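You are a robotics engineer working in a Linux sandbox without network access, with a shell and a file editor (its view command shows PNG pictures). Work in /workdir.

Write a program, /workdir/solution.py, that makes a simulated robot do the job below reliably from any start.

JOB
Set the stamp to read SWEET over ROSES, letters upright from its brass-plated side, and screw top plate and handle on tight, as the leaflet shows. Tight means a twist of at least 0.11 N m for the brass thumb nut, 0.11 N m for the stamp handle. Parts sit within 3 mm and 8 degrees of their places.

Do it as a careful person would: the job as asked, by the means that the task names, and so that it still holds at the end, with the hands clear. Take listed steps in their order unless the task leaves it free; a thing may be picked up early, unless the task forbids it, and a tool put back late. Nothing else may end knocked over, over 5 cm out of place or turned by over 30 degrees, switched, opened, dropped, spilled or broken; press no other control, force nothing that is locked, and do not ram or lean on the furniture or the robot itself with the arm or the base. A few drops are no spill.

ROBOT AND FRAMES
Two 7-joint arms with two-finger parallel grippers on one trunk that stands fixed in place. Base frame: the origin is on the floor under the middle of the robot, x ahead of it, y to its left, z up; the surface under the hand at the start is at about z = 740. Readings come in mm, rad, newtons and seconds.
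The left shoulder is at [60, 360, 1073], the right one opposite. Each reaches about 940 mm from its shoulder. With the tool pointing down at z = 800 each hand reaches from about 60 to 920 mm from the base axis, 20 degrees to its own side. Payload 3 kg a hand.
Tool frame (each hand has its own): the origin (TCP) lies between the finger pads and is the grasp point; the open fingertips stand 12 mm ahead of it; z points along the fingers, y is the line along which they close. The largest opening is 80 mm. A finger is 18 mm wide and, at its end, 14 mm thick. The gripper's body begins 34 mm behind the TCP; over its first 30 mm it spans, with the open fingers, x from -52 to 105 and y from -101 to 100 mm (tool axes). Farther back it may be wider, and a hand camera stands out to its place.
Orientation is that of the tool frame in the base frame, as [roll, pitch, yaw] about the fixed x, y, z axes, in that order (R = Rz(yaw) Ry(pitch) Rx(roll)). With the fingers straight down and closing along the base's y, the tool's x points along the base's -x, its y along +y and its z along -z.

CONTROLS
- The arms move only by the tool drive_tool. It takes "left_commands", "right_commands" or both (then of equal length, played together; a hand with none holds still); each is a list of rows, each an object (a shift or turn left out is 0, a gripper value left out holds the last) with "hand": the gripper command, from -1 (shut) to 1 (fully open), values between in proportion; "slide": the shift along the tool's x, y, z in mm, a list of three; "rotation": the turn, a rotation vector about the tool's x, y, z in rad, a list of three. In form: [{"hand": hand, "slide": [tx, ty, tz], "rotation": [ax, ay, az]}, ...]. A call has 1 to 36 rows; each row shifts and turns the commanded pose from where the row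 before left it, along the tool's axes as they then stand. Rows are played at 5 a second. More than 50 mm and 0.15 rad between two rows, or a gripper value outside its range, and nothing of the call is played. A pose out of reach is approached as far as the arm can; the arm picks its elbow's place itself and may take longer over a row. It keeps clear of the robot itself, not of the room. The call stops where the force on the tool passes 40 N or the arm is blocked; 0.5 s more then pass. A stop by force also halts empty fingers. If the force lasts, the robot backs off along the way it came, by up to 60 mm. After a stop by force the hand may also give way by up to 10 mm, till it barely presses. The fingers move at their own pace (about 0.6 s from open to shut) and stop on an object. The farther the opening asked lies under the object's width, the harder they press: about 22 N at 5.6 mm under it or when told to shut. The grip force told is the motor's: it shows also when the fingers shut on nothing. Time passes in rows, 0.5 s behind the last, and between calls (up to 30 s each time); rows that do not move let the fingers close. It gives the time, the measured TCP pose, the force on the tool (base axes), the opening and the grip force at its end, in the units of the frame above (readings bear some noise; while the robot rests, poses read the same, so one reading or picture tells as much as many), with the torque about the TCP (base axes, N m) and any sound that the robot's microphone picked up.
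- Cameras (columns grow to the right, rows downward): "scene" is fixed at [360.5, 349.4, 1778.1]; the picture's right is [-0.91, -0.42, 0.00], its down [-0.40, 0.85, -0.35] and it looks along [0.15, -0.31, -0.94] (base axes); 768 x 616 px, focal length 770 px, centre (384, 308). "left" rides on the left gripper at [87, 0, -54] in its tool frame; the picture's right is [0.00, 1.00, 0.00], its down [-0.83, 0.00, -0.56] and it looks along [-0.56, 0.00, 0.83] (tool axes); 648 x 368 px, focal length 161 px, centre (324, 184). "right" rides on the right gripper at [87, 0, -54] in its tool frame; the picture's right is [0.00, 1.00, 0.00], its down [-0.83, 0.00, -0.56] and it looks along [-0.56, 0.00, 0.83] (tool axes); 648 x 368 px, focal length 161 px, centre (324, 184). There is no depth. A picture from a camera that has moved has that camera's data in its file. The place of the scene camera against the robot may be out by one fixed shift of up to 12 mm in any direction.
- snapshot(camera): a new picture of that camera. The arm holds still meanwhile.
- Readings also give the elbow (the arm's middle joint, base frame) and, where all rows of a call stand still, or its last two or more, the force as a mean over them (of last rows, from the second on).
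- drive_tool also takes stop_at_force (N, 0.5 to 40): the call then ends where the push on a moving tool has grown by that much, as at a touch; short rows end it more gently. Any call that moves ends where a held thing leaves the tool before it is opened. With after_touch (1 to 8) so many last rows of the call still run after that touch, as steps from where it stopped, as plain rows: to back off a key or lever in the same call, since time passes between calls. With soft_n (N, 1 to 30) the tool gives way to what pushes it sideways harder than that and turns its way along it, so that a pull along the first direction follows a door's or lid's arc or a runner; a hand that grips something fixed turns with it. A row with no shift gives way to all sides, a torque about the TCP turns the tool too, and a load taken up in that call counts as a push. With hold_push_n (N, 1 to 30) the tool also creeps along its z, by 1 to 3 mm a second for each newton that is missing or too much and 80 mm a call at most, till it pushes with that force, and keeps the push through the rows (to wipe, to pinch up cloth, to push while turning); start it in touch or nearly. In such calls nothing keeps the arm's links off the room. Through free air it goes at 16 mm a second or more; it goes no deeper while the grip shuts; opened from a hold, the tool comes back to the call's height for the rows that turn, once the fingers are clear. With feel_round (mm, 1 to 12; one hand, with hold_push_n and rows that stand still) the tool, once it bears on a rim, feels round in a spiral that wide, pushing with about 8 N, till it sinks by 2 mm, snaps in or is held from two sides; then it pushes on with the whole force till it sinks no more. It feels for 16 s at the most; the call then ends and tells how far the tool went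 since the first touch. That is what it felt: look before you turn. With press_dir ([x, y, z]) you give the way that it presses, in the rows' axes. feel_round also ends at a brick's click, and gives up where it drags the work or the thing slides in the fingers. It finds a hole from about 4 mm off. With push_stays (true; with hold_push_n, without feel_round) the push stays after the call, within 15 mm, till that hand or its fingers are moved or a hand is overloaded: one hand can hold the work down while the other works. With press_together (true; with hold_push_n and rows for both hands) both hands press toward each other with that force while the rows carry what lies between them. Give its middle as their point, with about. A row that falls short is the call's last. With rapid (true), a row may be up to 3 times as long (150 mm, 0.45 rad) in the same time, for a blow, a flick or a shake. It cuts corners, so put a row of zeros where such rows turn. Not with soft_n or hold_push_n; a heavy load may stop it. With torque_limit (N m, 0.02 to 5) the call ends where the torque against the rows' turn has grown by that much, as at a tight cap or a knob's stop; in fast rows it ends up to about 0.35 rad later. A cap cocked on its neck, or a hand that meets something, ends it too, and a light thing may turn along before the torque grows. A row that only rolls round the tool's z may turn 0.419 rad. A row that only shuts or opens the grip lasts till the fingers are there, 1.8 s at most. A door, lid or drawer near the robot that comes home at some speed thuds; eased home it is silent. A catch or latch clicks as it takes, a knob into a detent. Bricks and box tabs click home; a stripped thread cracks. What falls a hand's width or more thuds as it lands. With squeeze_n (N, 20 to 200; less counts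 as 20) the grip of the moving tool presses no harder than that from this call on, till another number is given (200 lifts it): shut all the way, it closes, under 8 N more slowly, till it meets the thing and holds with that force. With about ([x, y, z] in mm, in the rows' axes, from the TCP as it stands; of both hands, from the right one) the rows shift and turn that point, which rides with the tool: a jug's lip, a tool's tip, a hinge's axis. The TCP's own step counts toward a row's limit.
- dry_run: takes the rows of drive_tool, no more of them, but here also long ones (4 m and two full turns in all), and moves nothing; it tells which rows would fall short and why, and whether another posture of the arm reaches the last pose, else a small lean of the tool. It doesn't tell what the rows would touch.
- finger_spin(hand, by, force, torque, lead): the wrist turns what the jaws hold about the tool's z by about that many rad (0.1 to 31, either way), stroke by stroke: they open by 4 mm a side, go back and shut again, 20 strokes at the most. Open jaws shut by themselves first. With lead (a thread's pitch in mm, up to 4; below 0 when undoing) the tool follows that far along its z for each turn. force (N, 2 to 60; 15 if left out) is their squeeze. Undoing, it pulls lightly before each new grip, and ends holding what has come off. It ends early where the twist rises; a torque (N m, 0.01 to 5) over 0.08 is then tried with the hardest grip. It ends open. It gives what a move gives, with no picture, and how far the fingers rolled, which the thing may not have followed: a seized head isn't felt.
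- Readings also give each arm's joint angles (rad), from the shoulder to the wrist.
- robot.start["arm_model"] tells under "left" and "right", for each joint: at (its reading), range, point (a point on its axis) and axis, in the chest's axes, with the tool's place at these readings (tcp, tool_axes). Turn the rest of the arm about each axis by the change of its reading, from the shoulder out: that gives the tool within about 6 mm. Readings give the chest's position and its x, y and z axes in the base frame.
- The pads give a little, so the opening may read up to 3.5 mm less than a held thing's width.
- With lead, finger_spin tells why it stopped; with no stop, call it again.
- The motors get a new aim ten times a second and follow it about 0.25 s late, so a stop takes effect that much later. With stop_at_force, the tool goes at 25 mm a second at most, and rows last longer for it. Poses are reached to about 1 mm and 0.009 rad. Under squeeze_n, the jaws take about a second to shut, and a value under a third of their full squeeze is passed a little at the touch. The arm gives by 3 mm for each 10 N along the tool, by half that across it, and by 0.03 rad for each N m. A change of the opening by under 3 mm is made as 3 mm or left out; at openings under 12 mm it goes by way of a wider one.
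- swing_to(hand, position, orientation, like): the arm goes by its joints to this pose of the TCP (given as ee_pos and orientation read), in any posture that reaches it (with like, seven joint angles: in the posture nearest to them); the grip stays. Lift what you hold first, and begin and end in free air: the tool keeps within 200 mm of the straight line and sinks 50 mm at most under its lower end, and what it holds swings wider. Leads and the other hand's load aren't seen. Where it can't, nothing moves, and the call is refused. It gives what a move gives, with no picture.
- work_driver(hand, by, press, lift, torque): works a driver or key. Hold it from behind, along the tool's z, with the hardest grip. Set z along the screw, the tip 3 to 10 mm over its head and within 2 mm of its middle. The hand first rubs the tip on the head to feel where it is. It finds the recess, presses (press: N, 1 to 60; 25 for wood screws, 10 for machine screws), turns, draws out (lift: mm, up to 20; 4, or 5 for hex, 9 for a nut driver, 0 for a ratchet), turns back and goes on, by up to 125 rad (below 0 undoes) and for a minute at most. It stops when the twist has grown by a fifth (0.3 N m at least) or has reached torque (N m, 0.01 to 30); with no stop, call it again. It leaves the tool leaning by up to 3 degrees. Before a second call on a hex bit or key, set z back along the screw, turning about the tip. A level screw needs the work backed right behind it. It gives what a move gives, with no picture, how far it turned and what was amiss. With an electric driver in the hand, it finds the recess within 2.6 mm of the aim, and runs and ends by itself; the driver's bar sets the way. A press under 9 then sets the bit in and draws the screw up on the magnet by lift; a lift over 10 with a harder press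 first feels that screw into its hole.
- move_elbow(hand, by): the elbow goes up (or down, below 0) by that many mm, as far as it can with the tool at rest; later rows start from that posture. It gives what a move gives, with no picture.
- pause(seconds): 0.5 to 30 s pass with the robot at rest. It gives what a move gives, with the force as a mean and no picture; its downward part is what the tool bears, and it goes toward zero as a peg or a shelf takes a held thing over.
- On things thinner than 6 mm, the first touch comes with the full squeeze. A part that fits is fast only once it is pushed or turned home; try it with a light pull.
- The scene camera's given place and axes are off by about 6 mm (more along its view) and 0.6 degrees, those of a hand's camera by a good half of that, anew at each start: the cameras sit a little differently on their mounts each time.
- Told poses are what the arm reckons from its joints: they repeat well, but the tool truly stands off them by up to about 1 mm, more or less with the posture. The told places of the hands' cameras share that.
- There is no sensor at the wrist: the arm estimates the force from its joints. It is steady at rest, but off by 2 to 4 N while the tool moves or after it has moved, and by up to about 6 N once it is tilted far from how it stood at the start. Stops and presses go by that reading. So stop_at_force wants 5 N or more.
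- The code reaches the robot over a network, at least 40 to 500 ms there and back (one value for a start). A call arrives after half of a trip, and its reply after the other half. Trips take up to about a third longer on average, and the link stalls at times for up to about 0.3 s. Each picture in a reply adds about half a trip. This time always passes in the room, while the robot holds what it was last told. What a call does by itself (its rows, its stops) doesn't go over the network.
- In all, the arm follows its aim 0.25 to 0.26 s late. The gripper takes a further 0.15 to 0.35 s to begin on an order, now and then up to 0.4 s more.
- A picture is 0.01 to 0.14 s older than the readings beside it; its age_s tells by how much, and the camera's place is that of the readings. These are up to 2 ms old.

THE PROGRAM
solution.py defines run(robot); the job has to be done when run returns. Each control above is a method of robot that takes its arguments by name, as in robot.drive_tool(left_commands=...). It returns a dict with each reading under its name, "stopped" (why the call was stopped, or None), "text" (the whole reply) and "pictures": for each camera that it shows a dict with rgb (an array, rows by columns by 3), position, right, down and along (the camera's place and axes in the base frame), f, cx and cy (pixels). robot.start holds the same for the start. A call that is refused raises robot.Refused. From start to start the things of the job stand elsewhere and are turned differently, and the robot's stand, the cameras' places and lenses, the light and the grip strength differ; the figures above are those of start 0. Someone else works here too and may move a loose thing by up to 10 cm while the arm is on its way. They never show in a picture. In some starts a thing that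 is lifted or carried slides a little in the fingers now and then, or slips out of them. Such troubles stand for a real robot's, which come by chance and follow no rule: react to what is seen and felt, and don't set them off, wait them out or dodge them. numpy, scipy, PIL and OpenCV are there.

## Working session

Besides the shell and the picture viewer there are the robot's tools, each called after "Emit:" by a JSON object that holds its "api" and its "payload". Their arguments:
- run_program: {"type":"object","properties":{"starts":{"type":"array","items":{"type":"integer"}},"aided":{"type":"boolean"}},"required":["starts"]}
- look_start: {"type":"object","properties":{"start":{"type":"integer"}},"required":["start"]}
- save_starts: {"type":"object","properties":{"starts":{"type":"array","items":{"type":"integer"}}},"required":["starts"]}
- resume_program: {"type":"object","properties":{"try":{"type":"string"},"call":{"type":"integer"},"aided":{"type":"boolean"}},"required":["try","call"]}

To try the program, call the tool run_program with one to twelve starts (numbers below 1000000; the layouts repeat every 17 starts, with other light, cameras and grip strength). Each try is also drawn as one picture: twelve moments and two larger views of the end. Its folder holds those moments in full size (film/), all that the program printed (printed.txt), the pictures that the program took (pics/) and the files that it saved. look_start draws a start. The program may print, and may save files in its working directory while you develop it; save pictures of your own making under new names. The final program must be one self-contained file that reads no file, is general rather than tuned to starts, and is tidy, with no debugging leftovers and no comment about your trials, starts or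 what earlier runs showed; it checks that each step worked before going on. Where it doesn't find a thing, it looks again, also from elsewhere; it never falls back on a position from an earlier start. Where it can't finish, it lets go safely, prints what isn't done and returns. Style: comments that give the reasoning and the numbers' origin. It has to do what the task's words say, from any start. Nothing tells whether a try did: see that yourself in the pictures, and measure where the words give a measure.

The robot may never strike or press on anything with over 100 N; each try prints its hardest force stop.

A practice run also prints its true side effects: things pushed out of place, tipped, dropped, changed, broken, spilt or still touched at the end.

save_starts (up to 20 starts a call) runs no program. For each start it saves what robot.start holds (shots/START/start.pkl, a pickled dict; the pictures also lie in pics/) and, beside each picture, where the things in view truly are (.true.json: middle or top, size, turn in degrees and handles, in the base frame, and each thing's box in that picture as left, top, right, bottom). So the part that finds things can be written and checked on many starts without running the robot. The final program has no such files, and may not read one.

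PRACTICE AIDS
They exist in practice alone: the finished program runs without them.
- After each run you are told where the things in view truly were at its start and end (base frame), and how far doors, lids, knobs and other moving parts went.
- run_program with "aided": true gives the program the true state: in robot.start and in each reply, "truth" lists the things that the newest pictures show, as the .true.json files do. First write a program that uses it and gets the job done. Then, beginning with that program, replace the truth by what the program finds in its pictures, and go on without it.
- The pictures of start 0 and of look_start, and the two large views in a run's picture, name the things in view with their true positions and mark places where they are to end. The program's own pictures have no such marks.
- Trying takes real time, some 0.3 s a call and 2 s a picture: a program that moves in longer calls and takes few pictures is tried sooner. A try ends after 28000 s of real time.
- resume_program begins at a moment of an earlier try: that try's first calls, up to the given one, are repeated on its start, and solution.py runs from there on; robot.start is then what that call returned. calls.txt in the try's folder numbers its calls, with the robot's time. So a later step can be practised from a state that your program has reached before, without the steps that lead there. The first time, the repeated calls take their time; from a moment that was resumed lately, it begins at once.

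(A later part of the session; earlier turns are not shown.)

```bash
cd /workdir && cat src/d_parts.py
```

```text
# --------------------------------------------------------------------------------------
# The loose parts. A part's frame lies at the middle of its foot, with z along its axis;
# a block's x is the reading direction, the plate's x its width.
# --------------------------------------------------------------------------------------
WOOD, BRASS, RED, DULL = range(4)       # a nut's foot is dull: it mirrors the ground


def lathe(*profile):
    """Points on a convex turned body, from (height, radius) pairs."""
    angles = np.linspace(0, 2 * np.pi, 20, endpoint=False)
    return np.array([(r * np.cos(a), r * np.sin(a), z) for z, r in profile for a in angles])


@dataclass
class Kind:
    name: str
    pieces: list            # convex pieces, each as (points, colour)
    boxes: list             # for keeping clear of it
    height: float
    width: float            # where the fingers take it
    waist: float            # the height of that place
    grip_depth: float       # how far the fingertips reach down from its top when it stands
    rests: list             # how it can lie on a level surface: (tilt, height of its middle)


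LETTER = Kind("block", [(box.corners(), colour) for box, colour in zip(BLOCK, (WOOD, WOOD, RED))],
              BLOCK, BLOCK_HEIGHT, HEAD, 23.0, 7.5, [(0, 16), (np.pi / 2, 9.5), (np.pi, 16)])
NUT = Kind("thumb nut", [(lathe((4, 8.7), (10.5, 8.7), (14, 3)), BRASS), (lathe((0, 8.7), (4, 8.7)), DULL)],
           [slab(0, 0, 17, 17, 0, 14)], 14.0, 18.0, 6.0, 11.8, [(0, 7), (np.pi / 2, 9)])
HANDLE = Kind("handle", [(lathe((0, 9), (3, 9), (9, 6)), RED),
                         (lathe((9, 6), (14, 7), (24, 14), (35, 14), (42, 5)), RED)],
              [slab(0, 0, 17, 17, 0, 18), slab(0, 0, 26, 26, 18, 42)], 42.0, 28.0, 29.5, 21.0,
              [(0, 21), (np.pi / 2, 14), (1.38, 13)])
PLATE = Kind("top plate", [(lathe((PLATE_THICK, STUD_RADIUS), (14, STUD_RADIUS)), BRASS)],
             [slab(0, 0, PLATE_WIDTH, PLATE_LENGTH, 0, PLATE_THICK), slab(0, 0, 5, 5, 0, 14)],
             14.0, PLATE_WIDTH, 3.0, 17.0, [(0, 7)])


@dataclass
class Part:
    kind: Kind
    pose: np.ndarray
    score: float = 0.0
    letter: str = None

    @property
    def middle(self):
        return carry(self.pose, UP * self.kind.height / 2)

    @property
    def tilt(self):
        return np.arccos(np.clip(self.pose[2, 2], -1, 1))

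    def boxes(self):
        return [box.moved(self.pose) for box in self.kind.boxes]


def resting(kind, middle, yaw, tilt):
    """A part's pose, its axis tipped toward the yaw's direction."""
    return make_pose(middle, rot("z", yaw) @ rot("y", tilt)) @ make_pose(-UP * kind.height / 2)


def lowest_point(kind, pose):
    points = kind.boxes[0].corners() if kind is PLATE else np.vstack([points for points, _ in kind.pieces])
    return carry(pose, points)[:, 2].min()


def level_shifts(reach, step):
    return level_grid((0, 0, 0), reach, reach, step).reshape(-1, 3)


def nearest_views(views, point, count):
    """The views that show a point largest."""
    around = point + np.array([(x, y, 0) for x, y in product((-9, 9), repeat=2)])
    showing = [view for view in views if view.sees(around).all()]
    return sorted(showing, key=lambda view: np.linalg.norm(view.eye - point))[:count]


# ---- Outlines, by colour ---------------------------------------------------------------
def hues(view):
    logs = np.log(cv2.GaussianBlur(view.rgb.astype(np.float32), (0, 0), 0.6) + 8)
    return logs[..., 0] - logs[..., 1], logs[..., 1] - logs[..., 2]


def weigh_colours(view, fixtures, leaflet):
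    """Give a view the evidence for wood, brass and red at each pixel, from -1 to 1.

    Ratios of the colours hardly change in the hand's shadow. "Warmth" is the mix of them
    in which the green mat and the grey board are alike; every part lies 0.2 or more above
    them. Before the wooden fixtures only the brass's and the red's own hues tell.
    """
    redness, yellowness = hues(view)
    warmth = 0.62 * redness + 0.78 * yellowness
    ground = cv2.resize(warmth, None, fx=0.125, fy=0.125, interpolation=cv2.INTER_AREA)
    ground = cv2.morphologyEx(ground, cv2.MORPH_OPEN, np.ones((9, 9), np.uint8))
    warmth = warmth - cv2.resize(cv2.blur(ground, (3, 3)), warmth.shape[::-1])
    halfway = np.clip(0.45 * cv2.dilate(warmth, np.ones((5, 5), np.uint8)), 0.14, 0.33)   # up a blurred edge
    warm, red, deep_red, brass = (np.clip(x / 0.1, -1, 1) for x in
                                  (warmth - halfway, redness - 0.52, redness - 0.72, yellowness - 0.8))
    before_ground = [np.minimum(warm, np.minimum(-red, 0.6 - 0.4 * brass)),
                     np.minimum(warm, np.minimum(-deep_red, 0.55 + 0.45 * brass)),
                     np.minimum(warm, 0.3 + 0.7 * red)]
    before_fixtures = [np.minimum(0, -deep_red), np.minimum(brass, -red), deep_red]
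    plain = view.outside(fixtures, 2)[..., None] > 0
    view.evidence = np.where(plain, np.dstack(before_ground), np.dstack(before_fixtures))
    view.evidence[..., BRASS] = ndimage.grey_closing(view.evidence[..., BRASS], 7)     # its gleam
    view.evidence *= (view.free * view.outside(leaflet, 2))[..., None]     # it pictures the parts


def draw(view, kind, pose, fine=4):
    """How much of each pixel each colour covers, in a window; and the window's corner."""
    pieces = [(carry(pose, points), colour) for points, colour in kind.pieces]
    pieces.sort(key=lambda piece: -np.linalg.norm(piece[0].mean(0) - view.eye))
    outlines = [np.clip(view.project(points), -100, 750) for points, _ in pieces]
    corner = np.floor(np.vstack(outlines).min(0)).astype(int) - 1
    size = np.ceil(np.vstack(outlines).max(0)).astype(int) - corner + 2
    canvas = np.zeros((size[1] * fine, size[0] * fine, 3), np.uint8)
    for outline, (_, colour) in zip(outlines, pieces):
        hull = cv2.convexHull(np.round(((outline - corner + 0.5) * fine - 0.5) * 16).astype(np.int32))
        cv2.fillConvexPoly(canvas, hull, (255 * np.eye(4)[colour, :3]).tolist(), shift=4)
    weights = np.float32([1, 1, 3 if kind is LETTER else 1])        # the rubber tells the ends apart
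    return cv2.resize(canvas, size, interpolation=cv2.INTER_AREA) * weights / 255, corner


def window(image, corner, size):
    """A cut-out of the image, with zeros beyond its border."""
    return cv2.warpAffine(image, np.c_[np.eye(2), -corner], size, flags=cv2.INTER_NEAREST)


def match_outline(views, kind, poses, shifts):
    """The pose and shift at which a part's outline covers the most evidence.

    Returns the part, whose score is the mean evidence in its outline, and the sum of it.
    """
    best, colours = (None, -np.inf), {colour for _, colour in kind.pieces} - {DULL}
    for pose in poses:
        middle, total, area = carry(pose, UP * kind.height / 2), 0.0, 0.0
        for view in views:
            cover, corner = draw(view, kind, pose)
            moves = view.project(middle + shifts) - view.project(middle)
            reach = int(min(np.abs(moves).max(), 80)) + 3
            patch = window(view.evidence, corner - reach, np.array(cover.shape[1::-1]) + 2 * reach)
            sums = sum(cv2.matchTemplate(patch[..., c], cover[..., c], cv2.TM_CCORR) for c in colours)
            total += sample(sums, moves + reach, cv2.INTER_CUBIC)
            area += cover.sum()
        if total.max() > best[1]:
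            best = (Part(kind, shifted(pose, shifts[total.argmax()]), total.max() / area), total.max())
    return best


def refine_outline(views, part, reach=4.0):
    """The same part with its place, and its turn about the upright, fitted more finely."""
    round_about = part.kind is not LETTER and part.tilt < 0.1
    for turns in ((-0.24, -0.12, 0, 0.12, 0.24), (-0.08, -0.04, 0, 0.04, 0.08)):
        pivot = make_pose(part.middle)
        poses = [pivot @ flat_pose(0, 0, 0, turn) @ inv(pivot) @ part.pose
                 for turn in ((0,) if round_about else turns)]
        part, total = match_outline(views, part.kind, poses, level_shifts(reach, reach / 8))
        reach = 1.5
    return part, total


def explain(views, part):
    """Take a found part's pixels out of the evidence, so that they count for no other."""
    for view in views:
        if view.depth(part.middle) > 40:
            cover, corner = draw(view, part.kind, part.pose, 1)
            mask = window(cover.max(2), -corner, view.rgb.shape[1::-1])
            view.evidence[cv2.dilate(mask, np.ones((5, 5), np.uint8)) > 0] = 0


# ---- Letters ---------------------------------------------------------------------------
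# The ink on the blocks' top faces, in cells of 1 mm: x from -7 to 7, y from 6 down to -4.
GLYPHS = """
     .....     |....        ...|   ........    |   +++++++++.  |  .......      |     .....     |
    .+. .+.    |.+#+    .   .#.|   .##+...+.   |  .+..+#+..+.  |  .+#+..++.    |   .++...++.   |
    ++   ..    | .#+   .#.  .+ |    ##.   ..   |   .  .#+  ..  |   +#+   ##    |   +#.   .#+   |
    +#.        |  ##.  +#+  +. |    ##.        |      +#+      |   +#+   ##.   |  .##     +#.  |
    .##+.      |  +#. .###  +  |    ##. .+     |      +#+      |   +#+  .#+    |  .#+     +#+  |
     .####.    |  .#+ +.+#. +  |    ##++++     |      +#+      |   +#+..+#.    |  +#+     +#+  |
       .+#+    |   ##.+ .#++.  |    ##.  .     |      +#+      |   +#+.+#+     |  .#+     +#+  |
    .    +#    |   +##+  ###   |    ##.        |      +#+      |   +#+ .#+     |  .##     +#.  |
    +    ++    |   .##   +#+   |    ##.    +   |      +#+      |   +#+  .#+    |   +#.   .#+   |
    ++...+.    |    #+   .#.   |   .##+...++   |     .+##.     |   +#+   +#.   |    ++. .++.   |
    ......     |    ..    +.   |   .........   |     .....     |  .....   ...  |     .....     |
"""
FACE_STEP, FACE_HALF = 0.5, 9.0
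LEGIBLE = 0.68          # real faces correlate by 0.72 or more, other things by 0.65 at most


def face_pattern(index):
    """A top face's brightness on the grid of level_grid."""
    ink = np.array([[" .+#".index(c) / 3 for c in row.split("|")[index]]
                    for row in GLYPHS.strip("\n").split("\n")])
    x, y, _ = np.moveaxis(level_grid((0, 0, 0), FACE_HALF, FACE_HALF, FACE_STEP), -1, 0)
    face = 1 - 0.9 * ndimage.map_coordinates(ink, [6 - y, x + 7], order=1, mode="grid-constant")
    face[(np.abs(x) < 6.8) & (np.abs(y + 7.1) < 0.7)] = 0.25        # the red underline
    return ndimage.gaussian_filter(face, 1.0).astype(np.float32)


FACES = {letter: face_pattern(index) for index, letter in enumerate("SWETRO")}


def evenly_lit(patch):
    """Divide by the brightness between the strokes: the hand's shadow often lies on a face."""
    paper = cv2.morphologyEx(cv2.GaussianBlur(patch, (0, 0), 1), cv2.MORPH_CLOSE, np.ones((9, 9), np.uint8))
    return patch / np.maximum(paper, 8)


def match_face(views, poses, reach, letters=tuple(FACES)):
    """The block whose top face correlates best with the pictures, shifted by up to reach.

    The red channel is left out, as the underline doesn't show in it.
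    """
    grid = level_grid((0, 0, BLOCK_HEIGHT), FACE_HALF + reach, FACE_HALF + reach, FACE_STEP)
    images = [view.rgb[..., 1:].mean(2, np.float32) for view in views]
    best = None
    for pose in poses:
        patches = [evenly_lit(sample(image, view.project(carry(pose, grid)))) for view, image in zip(views, images)]
        for letter in letters:
            score = np.mean([cv2.matchTemplate(patch, FACES[letter], cv2.TM_CCOEFF_NORMED)
                             for patch in patches], 0)
            if best is None or score.max() > best[0]:
                best = (score.max(), score, pose, letter)
    _, score, pose, letter = best
    fine = cv2.resize(score, None, fx=5, fy=5, interpolation=cv2.INTER_CUBIC)
    peak = np.array(np.unravel_index(fine.argmax(), fine.shape)) - (len(fine) - 1) / 2
    return Part(LETTER, pose @ flat_pose(*(peak * FACE_STEP / 5), 0, 0), float(fine.max()), letter)


def turned(pose, turns):
    return [pose @ flat_pose(0, 0, 0, turn) for turn in turns]


def read_block(views, pose, reach, turns):
    """An upright block near a pose, with its letter."""
    part = match_face(views, turned(pose, turns), reach)
    return match_face(views, turned(part.pose, np.linspace(-0.12, 0.12, 9)), 1.5)


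# ---- Searching -------------------------------------------------------------------------
def top_of(boxes, points):
    """The height of the highest of the upright boxes over or under each point."""
    return np.max([((points >= box.low) & (points <= box.high))[..., :2].all(-1) * box.high[2]
                   for box in boxes], 0)


def support_levels(kit, point):
    """The heights of the surfaces that a part near this point may rest on."""
    return kit[2, 3] + np.unique(top_of([BOARD] + RACKS, carry(inv(kit), point + level_shifts(12, 12))))


def promising_spots(views, grid):
    """The grid's points at which the pictures agree on something of a part's colours."""
    total, weights = np.zeros((2,) + grid.shape[:-1], np.float32)
    for view in views:
        weight = view.sees(grid) * (200 / np.linalg.norm(grid - view.eye, axis=-1)) ** 3
        total += weight * sample(view.evidence.max(2), view.project(grid))
        weights += weight
    return total / (weights + 0.15)


def identify(views, kit, spot):
    """The part that best explains the pictures near a spot, or None."""
    near = nearest_views(views, spot, 5)
    if len(near) < 2:
        return None
    shifts, options = level_shifts(14, 1.4), []
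    for kind in (LETTER, NUT, HANDLE):
        colour = kind.pieces[0][1]
        if np.mean([sample(view.evidence[..., colour], view.project(spot + shifts)) > 0.5 for view in near]) < 0.02:
            continue
        for (tilt, height), level in product(kind.rests, support_levels(kit, spot)):
            span = 2 * np.pi if np.sin(tilt) > 0.1 else np.pi / 2 if kind is LETTER else 0.1
            poses = [resting(kind, (*spot[:2], level + height), yaw, tilt) for yaw in np.arange(0, span, 0.4)]
            part, total = match_outline(near[:3], kind, poses, shifts)
            options.append((total, part))
            if kind is LETTER and tilt == 0 and part.score > 0.1:
                block = read_block(near[:3], part.pose, 5, np.arange(0, 6.28, np.pi / 12))
                if block.score > LEGIBLE:
                    return block
    options = [refine_outline(near, part) for _, part in sorted(options, key=lambda option: -option[0])[:3]]
    # A nut's outline is much the same on its side, where it seldom comes to rest.
    part, _ = max(options, key=lambda o: o[1] * (0.8 if o[0].kind is NUT and o[0].tilt > 1 else 1), default=(None, 0))
    return part if part and part.score > 0.33 else None


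def find_parts(views, kit, centre, half_x, half_y):
    """The blocks, nuts and handle in an area of the kit's frame."""
    local = level_grid((*centre[:2], 1), half_x, half_y, 3.0)
    local[..., 2] = 8 + top_of([BOARD] + RACKS, local)
    grid, parts = carry(kit, local), []
    promise = ndimage.gaussian_filter(promising_spots(views, grid), 1.5)
    while promise.max() > 0.05:
        spot = grid[np.unravel_index(promise.argmax(), promise.shape)]
        promise[np.linalg.norm((grid - spot)[..., :2], axis=-1) < 15] = -1
        part = identify(views, kit, spot)
        if part:
            parts.append(part)
            explain(views, part)
            promise[np.min([box.distance(grid) for box in part.boxes()], 0) < 10] = -1
    return parts


# ---- The clear plate -------------------------------------------------------------------
PLATE_EDGES = rim(0, 0, PLATE_THICK, PLATE_WIDTH, PLATE_LENGTH, True)


def colour_logs(view):
    return np.log(cv2.GaussianBlur(view.rgb.astype(np.float32), (0, 0), 0.8) + 8)


def plate_sights(views, pose):
    """Its edges are faint, and paler or darker by the light: any change of colour counts."""
    for view in views:
        yield view, colour_logs(view), 0.012, PLATE_EDGES[view.sees(carry(pose, PLATE_EDGES[:, 0]))]


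def laid_down(kit, pose):
    """The plate's pose at this place and turn, come to rest on whatever fixtures are there."""
    flat = flat_pose(*pose[:2, 3], kit[2, 3], yaw_of(pose))
    under = level_grid((0, 0, 1), PLATE_WIDTH / 2, PLATE_LENGTH / 2, 1.9).reshape(-1, 3)
    floor = top_of([BOARD, CRADLE] + RACKS + RESTS, carry(inv(kit) @ flat, under))
    # Its middle sinks as low as it can while no point is under the floor.
    slope_x, slope_y, z = optimize.linprog((0, 0, 1), -under, -floor, bounds=(None, None)).x
    return flat @ small_pose([0, 0, z, np.arctan(slope_y), -np.arctan(slope_x), 0])


def fit_plate(views, kit, pose):
    """The plate lying near a pose; its score is the share of its edges that show."""
    for reaches in ((5, 4, 3), (3, 2, 1.5)):
        pose = laid_down(kit, pose)
        x, share = fit_edges(lambda x: pose @ flat_pose(x[0], x[1], 0, x[2]), (3, 3, 0.06),
                             lambda p: plate_sights(views, p), reaches)
        pose = pose @ flat_pose(x[0], x[1], 0, x[2])
    return Part(PLATE, laid_down(kit, pose), share)


def outline_contrast(views, images, pose):
    """The mean colour step across the plate's sides, each taken as a whole."""
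    steps = [0.0]
    for (view, image), out in product(zip(views, images), np.unique(PLATE_EDGES[:, 2], axis=0)):
        side = PLATE_EDGES[(PLATE_EDGES[:, 2] == out).all(1), 0]
        side = side[view.sees(carry(pose, side))]
        if len(side) > 8:
            inner, outer = (sample(image, view.project(carry(pose, side + k * out))) for k in (-3, 3))
            steps.append(min(np.linalg.norm(np.median(inner - outer, 0)), 0.1))
    return np.mean(steps)


def find_plate(views, kit, centre, half_x, half_y):
    """The plate in an area of the kit's frame, by its stud amid its outline; or None."""
    local = np.array([level_grid((*centre[:2], z), half_x, half_y, 2.0) for z in (10, 15, 19, 23, 27)])
    grids = carry(kit, local)
    promise = np.where(CRADLE.distance(local * (1, 1, 0)) > 15, promising_spots(views, grids), -1)
    found = []
    for _ in range(6):
        spot = grids[np.unravel_index(promise.argmax(), promise.shape)]
        promise[np.linalg.norm((grids - spot)[..., :2], axis=-1) < 12] = -1
        near = nearest_views(views, spot, 5)
        if len(near) >= 2:
            heights = [flat_pose(*(spot + UP * (z - 10)), 0) for z in range(-6, 7, 2)]
            stud = match_outline(near, PLATE, heights, level_shifts(4, 0.5))[0]
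            images = [colour_logs(view) for view in near]
            guess = max(turned(stud.pose, np.radians(np.arange(0, 180, 3))),
                        key=lambda pose: outline_contrast(near, images, pose))
            plate = fit_plate(near, kit, guess)
            if np.linalg.norm(plate.middle - stud.middle) < 5 and plate.score > 0.45:
                found.append(plate)
    return max(found, key=lambda plate: plate.score, default=None)


# ---- A close look ----------------------------------------------------------------------
CRADLE_EDGES = rim(0, 0, RACK_TOP, *(2 * CRADLE.high[:2]), True, 2.5)
KIT_EDGES = np.vstack([RACK_EDGES, CRADLE_EDGES[(np.abs(CRADLE_EDGES[:, 0, :2]) > (24, 64)).all(1)]]
                      + [rim(REST_X, side * 33, REST_TOP, 36, 10, True) for side in (1, -1)])


def unhidden(view, pose, edges, screens):
    points = carry(pose, edges[:, 0])
    short = points + 4 * unit(view.eye - points)        # so that no box hides its own edges
    hidden = np.any([box.crossing(view.eye, short, 1.0) < 1 for box in screens], 0)
    return edges[view.sees(points) & ~hidden]


def sight_kit(view, kit, screens):
    """The kit's frame from its pale fittings in one picture, or None if they don't show.

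    The camera looks aslant, so a millimetre of error in its told height would shift all
    that it sees by as much. That height is put right here.
    """
    def fit(spread, reaches):
        return fit_edges(lambda x: kit @ flat_pose(*x), spread,
                         lambda pose: [(view, red_of(view), 4.0, unhidden(view, pose, KIT_EDGES, screens))], reaches)

    x, share = fit((2, 2, 0.8, 0.01), (3, 2, 1.5))
    far, far_share = fit((6, 6, 0.8, 0.03), (8, 5, 3, 2, 1.5))      # the board slides easily
    if far_share > share + 0.1:
        x, share = far, far_share
    if share < 0.35:
        return None
    view.lift(-x[2])
    return kit @ flat_pose(x[0], x[1], 0, x[3])


def sight_holder(view, kit, filled, screens):
    """The holder's frame from its pockets and letters: it has 1 mm of play on the board."""
    edges = np.vstack([rim(x, y, POST_TOP, HEAD, HEAD, True, 4) if k < filled
                       else rim(x, y, DECK_TOP, POCKET, POCKET, False) for k, (x, y) in enumerate(POCKETS)])
    x, _ = fit_edges(lambda x: kit @ flat_pose(x[0], x[1], 0, x[2]), (0.7, 0.7, 0.005),
                     lambda pose: [(view, red_of(view), 2.0, unhidden(view, pose, edges, screens))], (2.5, 1.5))
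    return kit @ flat_pose(x[0], x[1], 0, x[2])


def steepness(eye, part):
    """The sine of the angle at which a camera looks down on a part's top."""
    return unit(eye - part.middle - UP * part.kind.height / 2)[2]


def recognise(view, kit, part):
    """The part as one close picture shows it, or None if it is no longer near its place."""
    if part.kind is PLATE:
        plate = fit_plate([view], kit, part.pose)
        return plate if plate.score > 0.6 else None
    if part.kind is LETTER:
        foot = flat_pose(*part.middle[:2], lowest_point(LETTER, part.pose), 0)
        block = read_block([view], foot, 8, np.radians(np.arange(0, 360, 15)))
        if block.score > LEGIBLE:
            return block
        if part.tilt < 0.1 and steepness(view.eye, part) > 0.6:     # its face would have shown
            return None
    found, _ = refine_outline([view], part, 8)
    found.letter = part.letter
    return found if found.score > 0.4 else None


# ---- The surroundings ------------------------------------------------------------------
LEAFLET_WIDTH, LEAFLET_HEIGHT, LEAFLET_LEAN = 420.0, 310.0, 0.46        # on its card stand


def find_surroundings(views, kit):
    """The leaflet, as a list of boxes, and points on whatever else lies on the mat.

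    A place on the table is taken if it looks green in none of the pictures.
    """
    step = 4.0
    local = level_grid((0, 0, 0), 420, 640, step)
    grid, board = carry(kit, local), carry(kit, level_grid((-55, 0, BOARD_TOP), 120, 290, 10))
    seen, green = np.zeros((2,) + grid.shape[:2])
    for view in views:
        redness = hues(view)[0]
        grey = np.percentile(sample(redness, view.project(board[view.sees(board)])), 30)
        shown = view.sees(grid) & (np.linalg.norm(grid - view.eye, axis=-1) < 450)
        seen += shown
        green += shown & (sample(redness, view.project(grid)) < grey - 0.14)
    known = (seen > 1) & (BOARD.distance(local + UP) > 6)
    taken = known & (green <= 0.2 * seen)
    patch, matches = level_grid((0, 0, 0), 260, 260, step), []
    foot = Box((0, -LEAFLET_WIDTH / 2, -99), (100, LEAFLET_WIDTH / 2, 99))
    for yaw in np.radians(np.arange(-30, 30.1, 1.0)):
        turned_patch = patch @ rot("z", yaw)
        gap = foot.distance(turned_patch)
        pattern = np.where(np.abs(gap) < 14, -np.sign(gap), 0) * (turned_patch[..., 0] < 80)
        score = cv2.filter2D(known * (2.0 * taken - 1), -1, pattern / np.abs(pattern).sum())
        score[local[..., 0] < BOARD.high[0]] = 0
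        x, y, _ = local[np.unravel_index(score.argmax(), score.shape)]
        matches.append((score.max(), kit @ flat_pose(x, y, 0, yaw)))
    score, pose = max(matches, key=lambda match: match[0])
    half = LEAFLET_WIDTH / 2
    leaflet = [Box((-4, -half, 0), (150, half, LEAFLET_HEIGHT), pose @ make_pose(axes=rot("y", LEAFLET_LEAN))),
               Box((0, -half, 0), (220, half, 2), pose)] if score > 0.5 else []
    if leaflet:
        taken &= Box((-8, -half - 8, -1), (400, half + 8, 1), pose).distance(grid) > 0
    # What is left and wider than any part, such as a cloth, is taken for a heap.
    taken = ndimage.binary_dilation(ndimage.distance_transform_edt(taken) * step > 24, iterations=10, mask=taken)
    heights = np.minimum(10 + 1.0 * step * ndimage.distance_transform_edt(taken), 55)
    return leaflet, (grid + heights[..., None] * UP)[taken]
```

```bash
cd /workdir && cat src/e_arm.py src/f_plan.py
```

```text
# --------------------------------------------------------------------------------------
# The arms
# --------------------------------------------------------------------------------------
class Arm:
    """One arm with its gripper and camera. Both arms share the latest readings."""

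    def __init__(self, robot, name, readings):
        self.robot, self.name, self.readings = robot, name, readings
        self.side = 1 if name == "left" else -1
        self.mount = np.zeros(6)        # how its camera sits off the told place
        self.zero = None                # by how much it tells its height too high
        self.grip = None                # how it holds a part, while it does
        self.failures = []              # tool poses at which a grip went wrong
        self.first_posture = list(robot.start[name + "_joint angles"])
        model = robot.start["arm_model"][name]
        joints = np.array(model["point"])
        self.shoulder = joints[0] + robot.start["chest position"]
        self.upper = np.linalg.norm(joints[3] - joints[0])
        self.fore = np.linalg.norm(joints[4] - joints[3])
        self.fore_bend = np.arccos(abs(unit(joints[4] - joints[3]) @ model["axis"][4]))
        to_tool = (model["tcp"] - joints[5]) @ np.array(model["tool_axes"]).T
        self.hand_length, self.hand_offset = abs(to_tool[2]), np.hypot(*to_tool[:2])
        self.roll_range = model["range"][6]

    @property
    def tool(self):
        return make_pose(self.levelled(self.readings[self.name + "_ee_pos"]),
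                         rot("xyz", self.readings[self.name + "_orientation"]))

    @property
    def opening(self):
        return self.readings[self.name + "_width"]

    def levelled(self, position):
        return position - UP * (self.zero or 0.0)

    def heading(self, position):
        return np.arctan2(*(position - self.shoulder)[1::-1])

    def unwound(self, tool):
        """The tool's yaw, counted so that the wrist need not pass its end stops."""
        here = np.allclose(tool, self.tool)
        roll = self.readings[self.name + "_joint angles"][6] if here else np.mean(self.roll_range)
        middle = self.heading(tool[:3, 3]) + self.side * roll
        return middle + wrap(tool_angles(tool)[0] - middle)

    def strain(self, tool):
        """How awkward a pose is for the arm with its elbow up; infinite if out of reach."""
        position, along = tool[:3, 3], tool[:3, 2]
        forearm = np.append((position - self.shoulder)[:2], 0.0)
        for _ in range(4):      # the wrist sits off the tool's axis, toward the forearm
            offset = unit(forearm - (forearm @ along) * along)
            to_wrist = position - self.hand_length * along - self.hand_offset * offset - self.shoulder
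            span = np.linalg.norm(to_wrist)
            at_wrist = np.arccos(np.clip((span ** 2 + self.fore ** 2 - self.upper ** 2)
                                         / (2 * span * self.fore), -1, 1))
            pitch = np.arcsin(to_wrist[2] / span) - at_wrist - self.fore_bend
            level = unit(to_wrist * (1, 1, 0))
            forearm = level * np.cos(pitch) + UP * np.sin(pitch)
            bend = np.arccos(np.clip(forearm @ along, -1, 1))
            if bend < 0.2 and 250 < span < 0.8 * (self.upper + self.fore):
                return 1.2      # a straight wrist: the arm gets there by swinging its elbow out
        twist = np.arccos(np.clip(unit(np.cross(forearm, along)) @ np.cross(UP, level), -1, 1))
        roll = self.side * np.arctan2(-offset @ tool[:3, 1], -offset @ tool[:3, 0])
        roll = abs(wrap(roll - np.mean(self.roll_range))) - np.ptp(self.roll_range) / 2
        slack = self.upper + self.fore - span
        # Keep off the stretched or folded elbow and the wrist's end stops.
        if slack < 8 or span < 250 or twist > 2.0 or roll > -0.15:
            return np.inf
        return 10 / slack + 0.1 / bend + 0.3 * twist ** 2 - 0.1 / roll

    def grudge(self, tool):
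        """An extra cost for a grip like those that have failed, so that another is tried."""
        return 1.5 * sum(np.linalg.norm((tool - failed)[:3, 3]) < 15 and np.abs(tool - failed)[:3, :3].max() < 0.1
                         for failed in self.failures)

    def between(self, start, goal, step, turn=0.14):
        """Poses along the straight line to goal, the wrist turning the way that it can."""
        a, b = (np.r_[pose[:3, 3], self.unwound(pose), tool_angles(pose)[1]] for pose in (start, goal))
        count = int(max(np.linalg.norm((b - a)[:3]) / step, np.linalg.norm((b - a)[3:]) / turn)) + 1
        return [tool_pose(c[:3], *c[3:]) for c in np.linspace(a, b, count + 1)[1:-1]] + [goal]

    def call(self, control, **arguments):
        try:
            reply = getattr(self.robot, control)(**arguments)
        except self.robot.Refused as refusal:
            raise Mishap(f"the {self.name} arm refused: {refusal}") from refusal
        self.readings.update(reply)
        return reply

    def play(self, poses, opening=None, **options):
        """Drive through the poses; returns why the arm stopped short, or None."""
        while poses:
            rows, last = [], self.tool
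            for pose in poses[:36]:
                step, last = inv(last) @ pose, pose
                rows.append({"slide": step[:3, 3].tolist(),
                             "rotation": Rotation.from_matrix(step[:3, :3]).as_rotvec().tolist()})
            if opening is not None:
                rows[0]["hand"] = opening / 40 - 1
            stopped = self.call("drive_tool", **{self.name + "_commands": rows}, **options)["stopped"]
            if stopped:
                return stopped
            poses = poses[36:]
            if poses:           # go on from where the arm really got
                poses = self.between(self.tool, poses[0], 45) + poses[1:]
        return None

    def move(self, *goals, step=40.0, opening=None):
        """Move through free air along straight lines."""
        for attempt in range(2):
            poses, last = [], self.tool
            for goal in goals:
                poses, last = poses + self.between(last, goal, step), goal
            stopped = self.play(poses, opening)
            if stopped:
                raise Mishap(f"the {self.name} arm was stopped: {stopped}")
            miss = inv(goals[-1]) @ self.tool
            if np.linalg.norm(miss[:3, 3]) < 4 and Rotation.from_matrix(miss[:3, :3]).magnitude() < 0.04:
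                return
            goals = goals[-1:]
        raise Mishap(f"the {self.name} arm fell short")

    def retreat(self, rest):
        """Get out of any posture: up and back without turning, then by the joints."""
        for position in (self.tool[:3, 3] + 60 * UP, rest[:3, 3]):
            start = self.tool
            count = int(np.linalg.norm(position - start[:3, 3]) / 30) + 2
            self.play([make_pose(point, start[:3, :3]) for point in np.linspace(start[:3, 3], position, count)[1:]])
        self.call("swing_to", hand=self.name, position=rest[:3, 3].tolist(), like=self.first_posture,
                  orientation=Rotation.from_matrix(rest[:3, :3]).as_euler("xyz").tolist())

    def feel(self, goal, step=1.5, force=6.0):
        """Creep down toward goal; returns whether something was touched on the way."""
        stopped = self.play(self.between(self.tool, goal, step), stop_at_force=force)
        if self.grip and not self.holds():
            raise Mishap("the part slipped out of the fingers")
        return stopped is not None or (self.tool - goal)[2, 3] > 2.5      # the stop comes late

    def settle(self, goal, tolerance=0.3, tries=3):
        """The joints stick by about half a millimetre: nudge until the error is small."""
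        for _ in range(tries):
            if np.linalg.norm((self.tool - goal)[:2, 3]) < tolerance:
                break
            self.play([goal])

    def set_opening(self, opening):
        return self.play([self.tool], opening)

    def holds(self):
        return self.grip is not None and self.opening > self.grip.width / 2

    def let_go(self, opening):
        self.grip = None
        self.set_opening(opening)

    def spin(self, angle, pitch, twist):
        """Turn what is between the fingers; returns whether the twist was reached."""
        self.grip = None
        stopped = self.call("finger_spin", hand=self.name, by=angle, lead=pitch, torque=twist)["stopped"]
        return stopped is not None and "torque asked" in stopped

    def look(self):
        picture = self.robot.snapshot(camera=self.name)["pictures"][self.name]
        picture = dict(picture, position=self.levelled(picture["position"]))
        return View(picture, self.tool, self.opening, self.mount)



# --------------------------------------------------------------------------------------
# Planning
# --------------------------------------------------------------------------------------
TRAVEL = 102.0          # the TCP's height over the table on its way: a held block clears the studs
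PAD_POINT = 6.0         # the pads' middle of contact, ahead of the TCP
ALL_ROUND = np.radians(np.arange(0, 360, 30))


@lru_cache(maxsize=None)
def hand_points(opening):
    return np.vstack([box.surface(float(np.clip(-box.high[2] / 7, 3, 14))) for box in hand_boxes(opening)])


class Relief:
    """All that stands on the table as a height map, to keep the hand clear of it.

    Whatever is clear of a height map can be reached from straight above.
    """
    STEP, CORNER, CELLS = 2.0, np.array([150.0, -800.0]), (520, 800)
    MARGINS = ((2, np.inf), (4, 2.0), (8, 0.6), (16, 0.15))     # room in mm, and the cost of less

    def __init__(self, table, boxes, heaps):
        self.heights = np.full(self.CELLS, table, np.float32)
        for box in boxes:
            low, high = (self.cell(bound) for bound in (box.corners().min(0), box.corners().max(0)))
            xs, ys = np.mgrid[low[0]:high[0] + 1, low[1]:high[1] + 1]
            ground = np.dstack([np.dstack([xs, ys]) * self.STEP + self.CORNER, np.full(xs.shape, table)])
            tops = table + 500 * (1 - box.crossing(ground + 500 * UP, ground))
            self.heights[xs, ys] = np.maximum(self.heights[xs, ys], tops)
        self.grown = [self.widened(self.heights, room) for room, _ in self.MARGINS]
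        self.soft = np.zeros(self.CELLS, np.float32)
        self.soft[self.cell(heaps)] = heaps[:, 2]
        self.soft = self.widened(self.soft, 4)

    def cell(self, points):
        index = np.rint((np.asarray(points)[..., :2] - self.CORNER) / self.STEP).astype(int)
        return tuple(np.clip(index[..., k], 0, self.CELLS[k] - 1) for k in (0, 1))

    def widened(self, heights, radius):
        size = 2 * int(radius / self.STEP) + 1
        return cv2.dilate(heights, cv2.getStructuringElement(cv2.MORPH_ELLIPSE, (size, size)))

    def cramp(self, points):
        """What it costs to have the hand's points here; infinite if they would hit."""
        cell, z = self.cell(points), points[:, 2]
        cost = max(0.0, (self.soft[cell] - z).max()) / 12       # a cloth may be brushed
        for grown, (_, price) in zip(self.grown, self.MARGINS):
            if (grown[cell] + 1.0 > z).any():
                return cost + price
        return cost

    def open_places(self, arms):
        """Level places with the most room round them, that both arms reach well."""
        rough = (self.widened(self.heights, 24) + self.widened(-self.heights, 24) > 1) | (self.soft > 0)
        room = ndimage.distance_transform_edt((self.heights < self.heights.min() + BOARD_TOP + 2)
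                                              & (self.soft == 0)) * self.STEP
        places = level_grid((520, 0, 0), 140, 280, 20).reshape(-1, 3)
        places[:, 2] = self.heights[self.cell(places)]
        far = np.max([np.linalg.norm((places - arm.shoulder)[:, :2], axis=1) for arm in arms], 0)
        worth = np.minimum(room[self.cell(places)], 110) - np.abs(places[:, 0] - 460) / 10
        worth[rough[self.cell(places)] | (far > 730)] = 0
        chosen = []
        while worth.max() > 40 and len(chosen) < 12:
            chosen.append(places[worth.argmax()])
            worth[np.linalg.norm(places - chosen[-1], axis=1) < 70] = 0
        return chosen


@dataclass
class Grip:
    kind: Kind
    tool: np.ndarray        # the tool's pose at the part
    hold: np.ndarray        # the part's pose in the tool once the fingers have squared it
    width: float
    opening: float
    cost: float


@dataclass
class Plan:
    arm: Arm
    grip: Grip
    release: np.ndarray     # the tool's pose where it lets go
    cost: float


def grip_pose(point, tips, yaw, lean):
    """The tool with its pads' middle over a point and its fingertips' lowest corner at tips."""
    tool = tool_pose(point, yaw, lean)
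    tool = shifted(tool, -PAD_POINT * tool[:3, 2])
    return at_height(tool, tips + 12 * np.cos(lean) + 9 * abs(np.sin(lean)))


def grips(part, for_seating):
    """The ways to take a part, whether or not the arm can: for its seat, or to shift it."""
    kind, pose = part.kind, part.pose
    bottom, width, skews = lowest_point(kind, pose), kind.width, [0.0]
    leans = (0, -0.12, 0.12, -0.24, 0.24, -0.4, 0.4, -0.52, 0.52, -0.62, 0.7, 0.85, 0.93, 1.02)
    if kind is PLATE:       # by its long edges, at or near the middle
        yaws = yaw_of(pose) + np.array([0.5, -0.5]) * np.pi
        spots = [(carry(pose, (0, y, 3)), abs(y) / 20) for y in (0, -10, 10, -25, 25)]
        spots = [(point, point[2] - 3 - 29 * abs(pose[2, 0]) + rise, cost + extra)
                 for point, cost in spots for rise, extra in ((-3, 0), (1.5, 0.5), (3, 2))]
    elif np.sin(part.tilt) > 0.5:       # lying: across the axis, as low as the ground allows
        yaws = np.arctan2(pose[1, 2], pose[0, 2]) + np.array([0, np.pi])
        point = carry(pose, UP * kind.waist)
        spots = [(point, max(bottom + rise, point[2] - 11), cost) for rise, cost in ((2, 0), (6, 0.4), (11, 1.2))]
    else:
        yaws = yaw_of(pose) + (ALL_ROUND[::3] if kind is LETTER else ALL_ROUND)
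        depth = kind.grip_depth
        if kind is LETTER:  # shutting fingers square a block that is turned by up to 25 degrees
            skews = [0.0, -0.2, 0.2, -0.4, 0.4]
            depth, width = (15, STEM) if part.tilt > 2 else (depth if for_seating else 13, HEAD)
        spots = [(part.middle, bottom + kind.height - depth, 0.0)]
    if for_seating:         # what is screwed must be on the tool's axis
        leans = leans[:5] if kind is LETTER else (0,)
    for yaw, skew, lean, (point, tips, cost) in product(yaws, skews, leans, spots):
        if kind is PLATE:
            lean += np.arcsin(pose[:3, 2] @ (np.cos(yaw), np.sin(yaw), 0))
        hold = inv(grip_pose(point, tips, yaw, lean)) @ pose
        for gap, extra in ((9, 0.0), (5, 0.7)):     # on each side of the part
            yield Grip(kind, grip_pose(point, tips, yaw + skew, lean), hold, width, width + 2 * gap,
                       cost + extra + 3 * abs(skew) + (3 if for_seating else 0.5) * abs(lean))


def effort(arm, relief, tool, opening):
    """The cost of coming down to a pose from the travelling height."""
    cost = arm.strain(tool)
    if cost < np.inf:
        cost += relief.cramp(carry(tool, hand_points(opening)))
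    if cost < np.inf:
        cost += 0.3 * arm.strain(at_height(tool, TABLE_Z + TRAVEL))
    return cost


def cheapest(arms, relief, options, best_release):
    """The best plan over arms and grips; best_release(arm, grip) gives (cost, pose)."""
    best = Plan(None, None, None, np.inf)
    for grip, arm in product(sorted(options, key=lambda grip: grip.cost), arms):
        if grip.cost >= best.cost:
            break
        cost = grip.cost + arm.grudge(grip.tool) + effort(arm, relief, grip.tool, grip.opening)
        if cost < best.cost:
            cost += relief.cramp(carry(grip.tool, hand_points(grip.width))) / 2
        if cost < best.cost:
            more, release = best_release(arm, grip)
            if cost + more < best.cost:
                best = Plan(arm, grip, release, cost + more)
    return best


def plan_seating(arms, relief, part, seat):
    """How to bring a part to its seat in one grip."""
    unread = part.kind is LETTER and part.letter is None
    if unread or part.tilt > 0.3 or (part.kind is PLATE and abs(part.pose[2, 0]) > 0.04):
        return Plan(None, None, None, np.inf)
    turns = {LETTER.name: [0], PLATE.name: [0, np.pi]}.get(part.kind.name, ALL_ROUND)

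    def best_release(arm, grip):
        options = []
        for pose in turned(seat, turns):
            tool = pose @ inv(grip.hold)
            # The fingers themselves come down to the neighbours; the rest must have room.
            options.append((effort(arm, relief, shifted(tool, 24 * UP), grip.width) + arm.strain(tool), tool))
        return min(options, key=lambda option: option[0])

    return cheapest(arms, relief, grips(part, True), best_release)


def plan_shifting(arms, relief, part, kit):
    """How to set a part down at an open place, if possible more upright."""
    kind, known = part.kind, {}
    if kind is PLATE:       # only its rests leave room for the fingertips under its edges
        places, yaws = [carry(kit, (REST_X, 0, REST_TOP))], yaw_of(kit) + np.array([0.5, -0.5]) * np.pi
    else:
        places, yaws = relief.open_places(arms), ALL_ROUND

    def set_down(arm, grip, lean):
        options = [(np.inf, None)]
        for place, yaw in product(places, yaws):
            tool = tool_pose(place, yaw, lean)
            pose = tool @ grip.hold
            shift = place - (*carry(pose, UP * kind.height / 2)[:2], lowest_point(kind, pose))
            tool = shifted(tool, shift)
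            # What is left lying is best stood up from the end that points to the shoulder.
            askew = np.hypot(*pose[:2, 2]) - pose[:2, 2] @ unit((arm.shoulder - place)[:2])
            options.append((effort(arm, relief, shifted(tool, UP), grip.opening) + askew, tool))
        return min(options, key=lambda option: option[0])

    def best_release(arm, grip):
        lean, axis = tool_angles(grip.tool)[1], grip.hold[:3, 2]
        if part.tilt > 2:           # upside down: lay it on its side first
            leans = [(lean + way * turn, 0.0) for way in (1, -1) for turn in (1.5, 1.3)]
        elif part.tilt > 0.5:       # stand it up; it rights itself from the last few degrees
            upright = np.arctan2(axis[0], -axis[2])
            leans = [(upright - np.sign(upright) * short, 5 * short) for short in (0, 0.07, 0.14)]
            leans += [(lean, 6.0)] + [(upright - np.sign(upright) * 0.5, 1.0)] * (kind is NUT)
        else:
            leans = [(lean, 0.0)]
        options = [(np.inf, None)]
        for lean, extra in leans:
            key = (arm.name, round(lean, 2), grip.opening, *np.round(grip.hold[:3, 2:], 1).ravel())
            if -0.8 < lean < 1.2:
                if key not in known:
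                    known[key] = set_down(arm, grip, lean)
                options.append((known[key][0] + extra, known[key][1]))
        return min(options, key=lambda option: option[0])

    return cheapest(arms, relief, grips(part, False), best_release)


def route(arm, relief, start, goal, points):
    """Waypoints to the goal on which these points of the tool's frame keep clear."""
    detours = [(0, 0, 0), (0, 0, 50), (-50, 0, 0), (-30, 50, 0), (-30, -50, 0), (-110, 0, 0),
               (-110, 70, 0), (-110, -70, 0), (-220, 0, 50)]
    options = []
    for out, back in sorted(product(detours, detours), key=lambda pair: np.abs(pair).sum()):
        goals = [shifted(start, out)] * any(out) + [shifted(goal, back)] * any(back) + [goal]
        poses = [pose for a, b in zip([start] + goals, goals) for pose in arm.between(a, b, 20)]
        costs = [relief.cramp(carry(pose, points)) + min(arm.strain(pose), 20) / 2 for pose in poses]
        options.append((max(costs) + np.abs([out, back]).sum() / 200, goals))
        if max(costs) < max(costs[0], costs[-1]) + 0.7:     # hardly worse than its ends
            break
    cost, goals = min(options, key=lambda option: option[0])
    if cost == np.inf:
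        raise Mishap(f"the {arm.name} arm has no clear way")
    return goals
```

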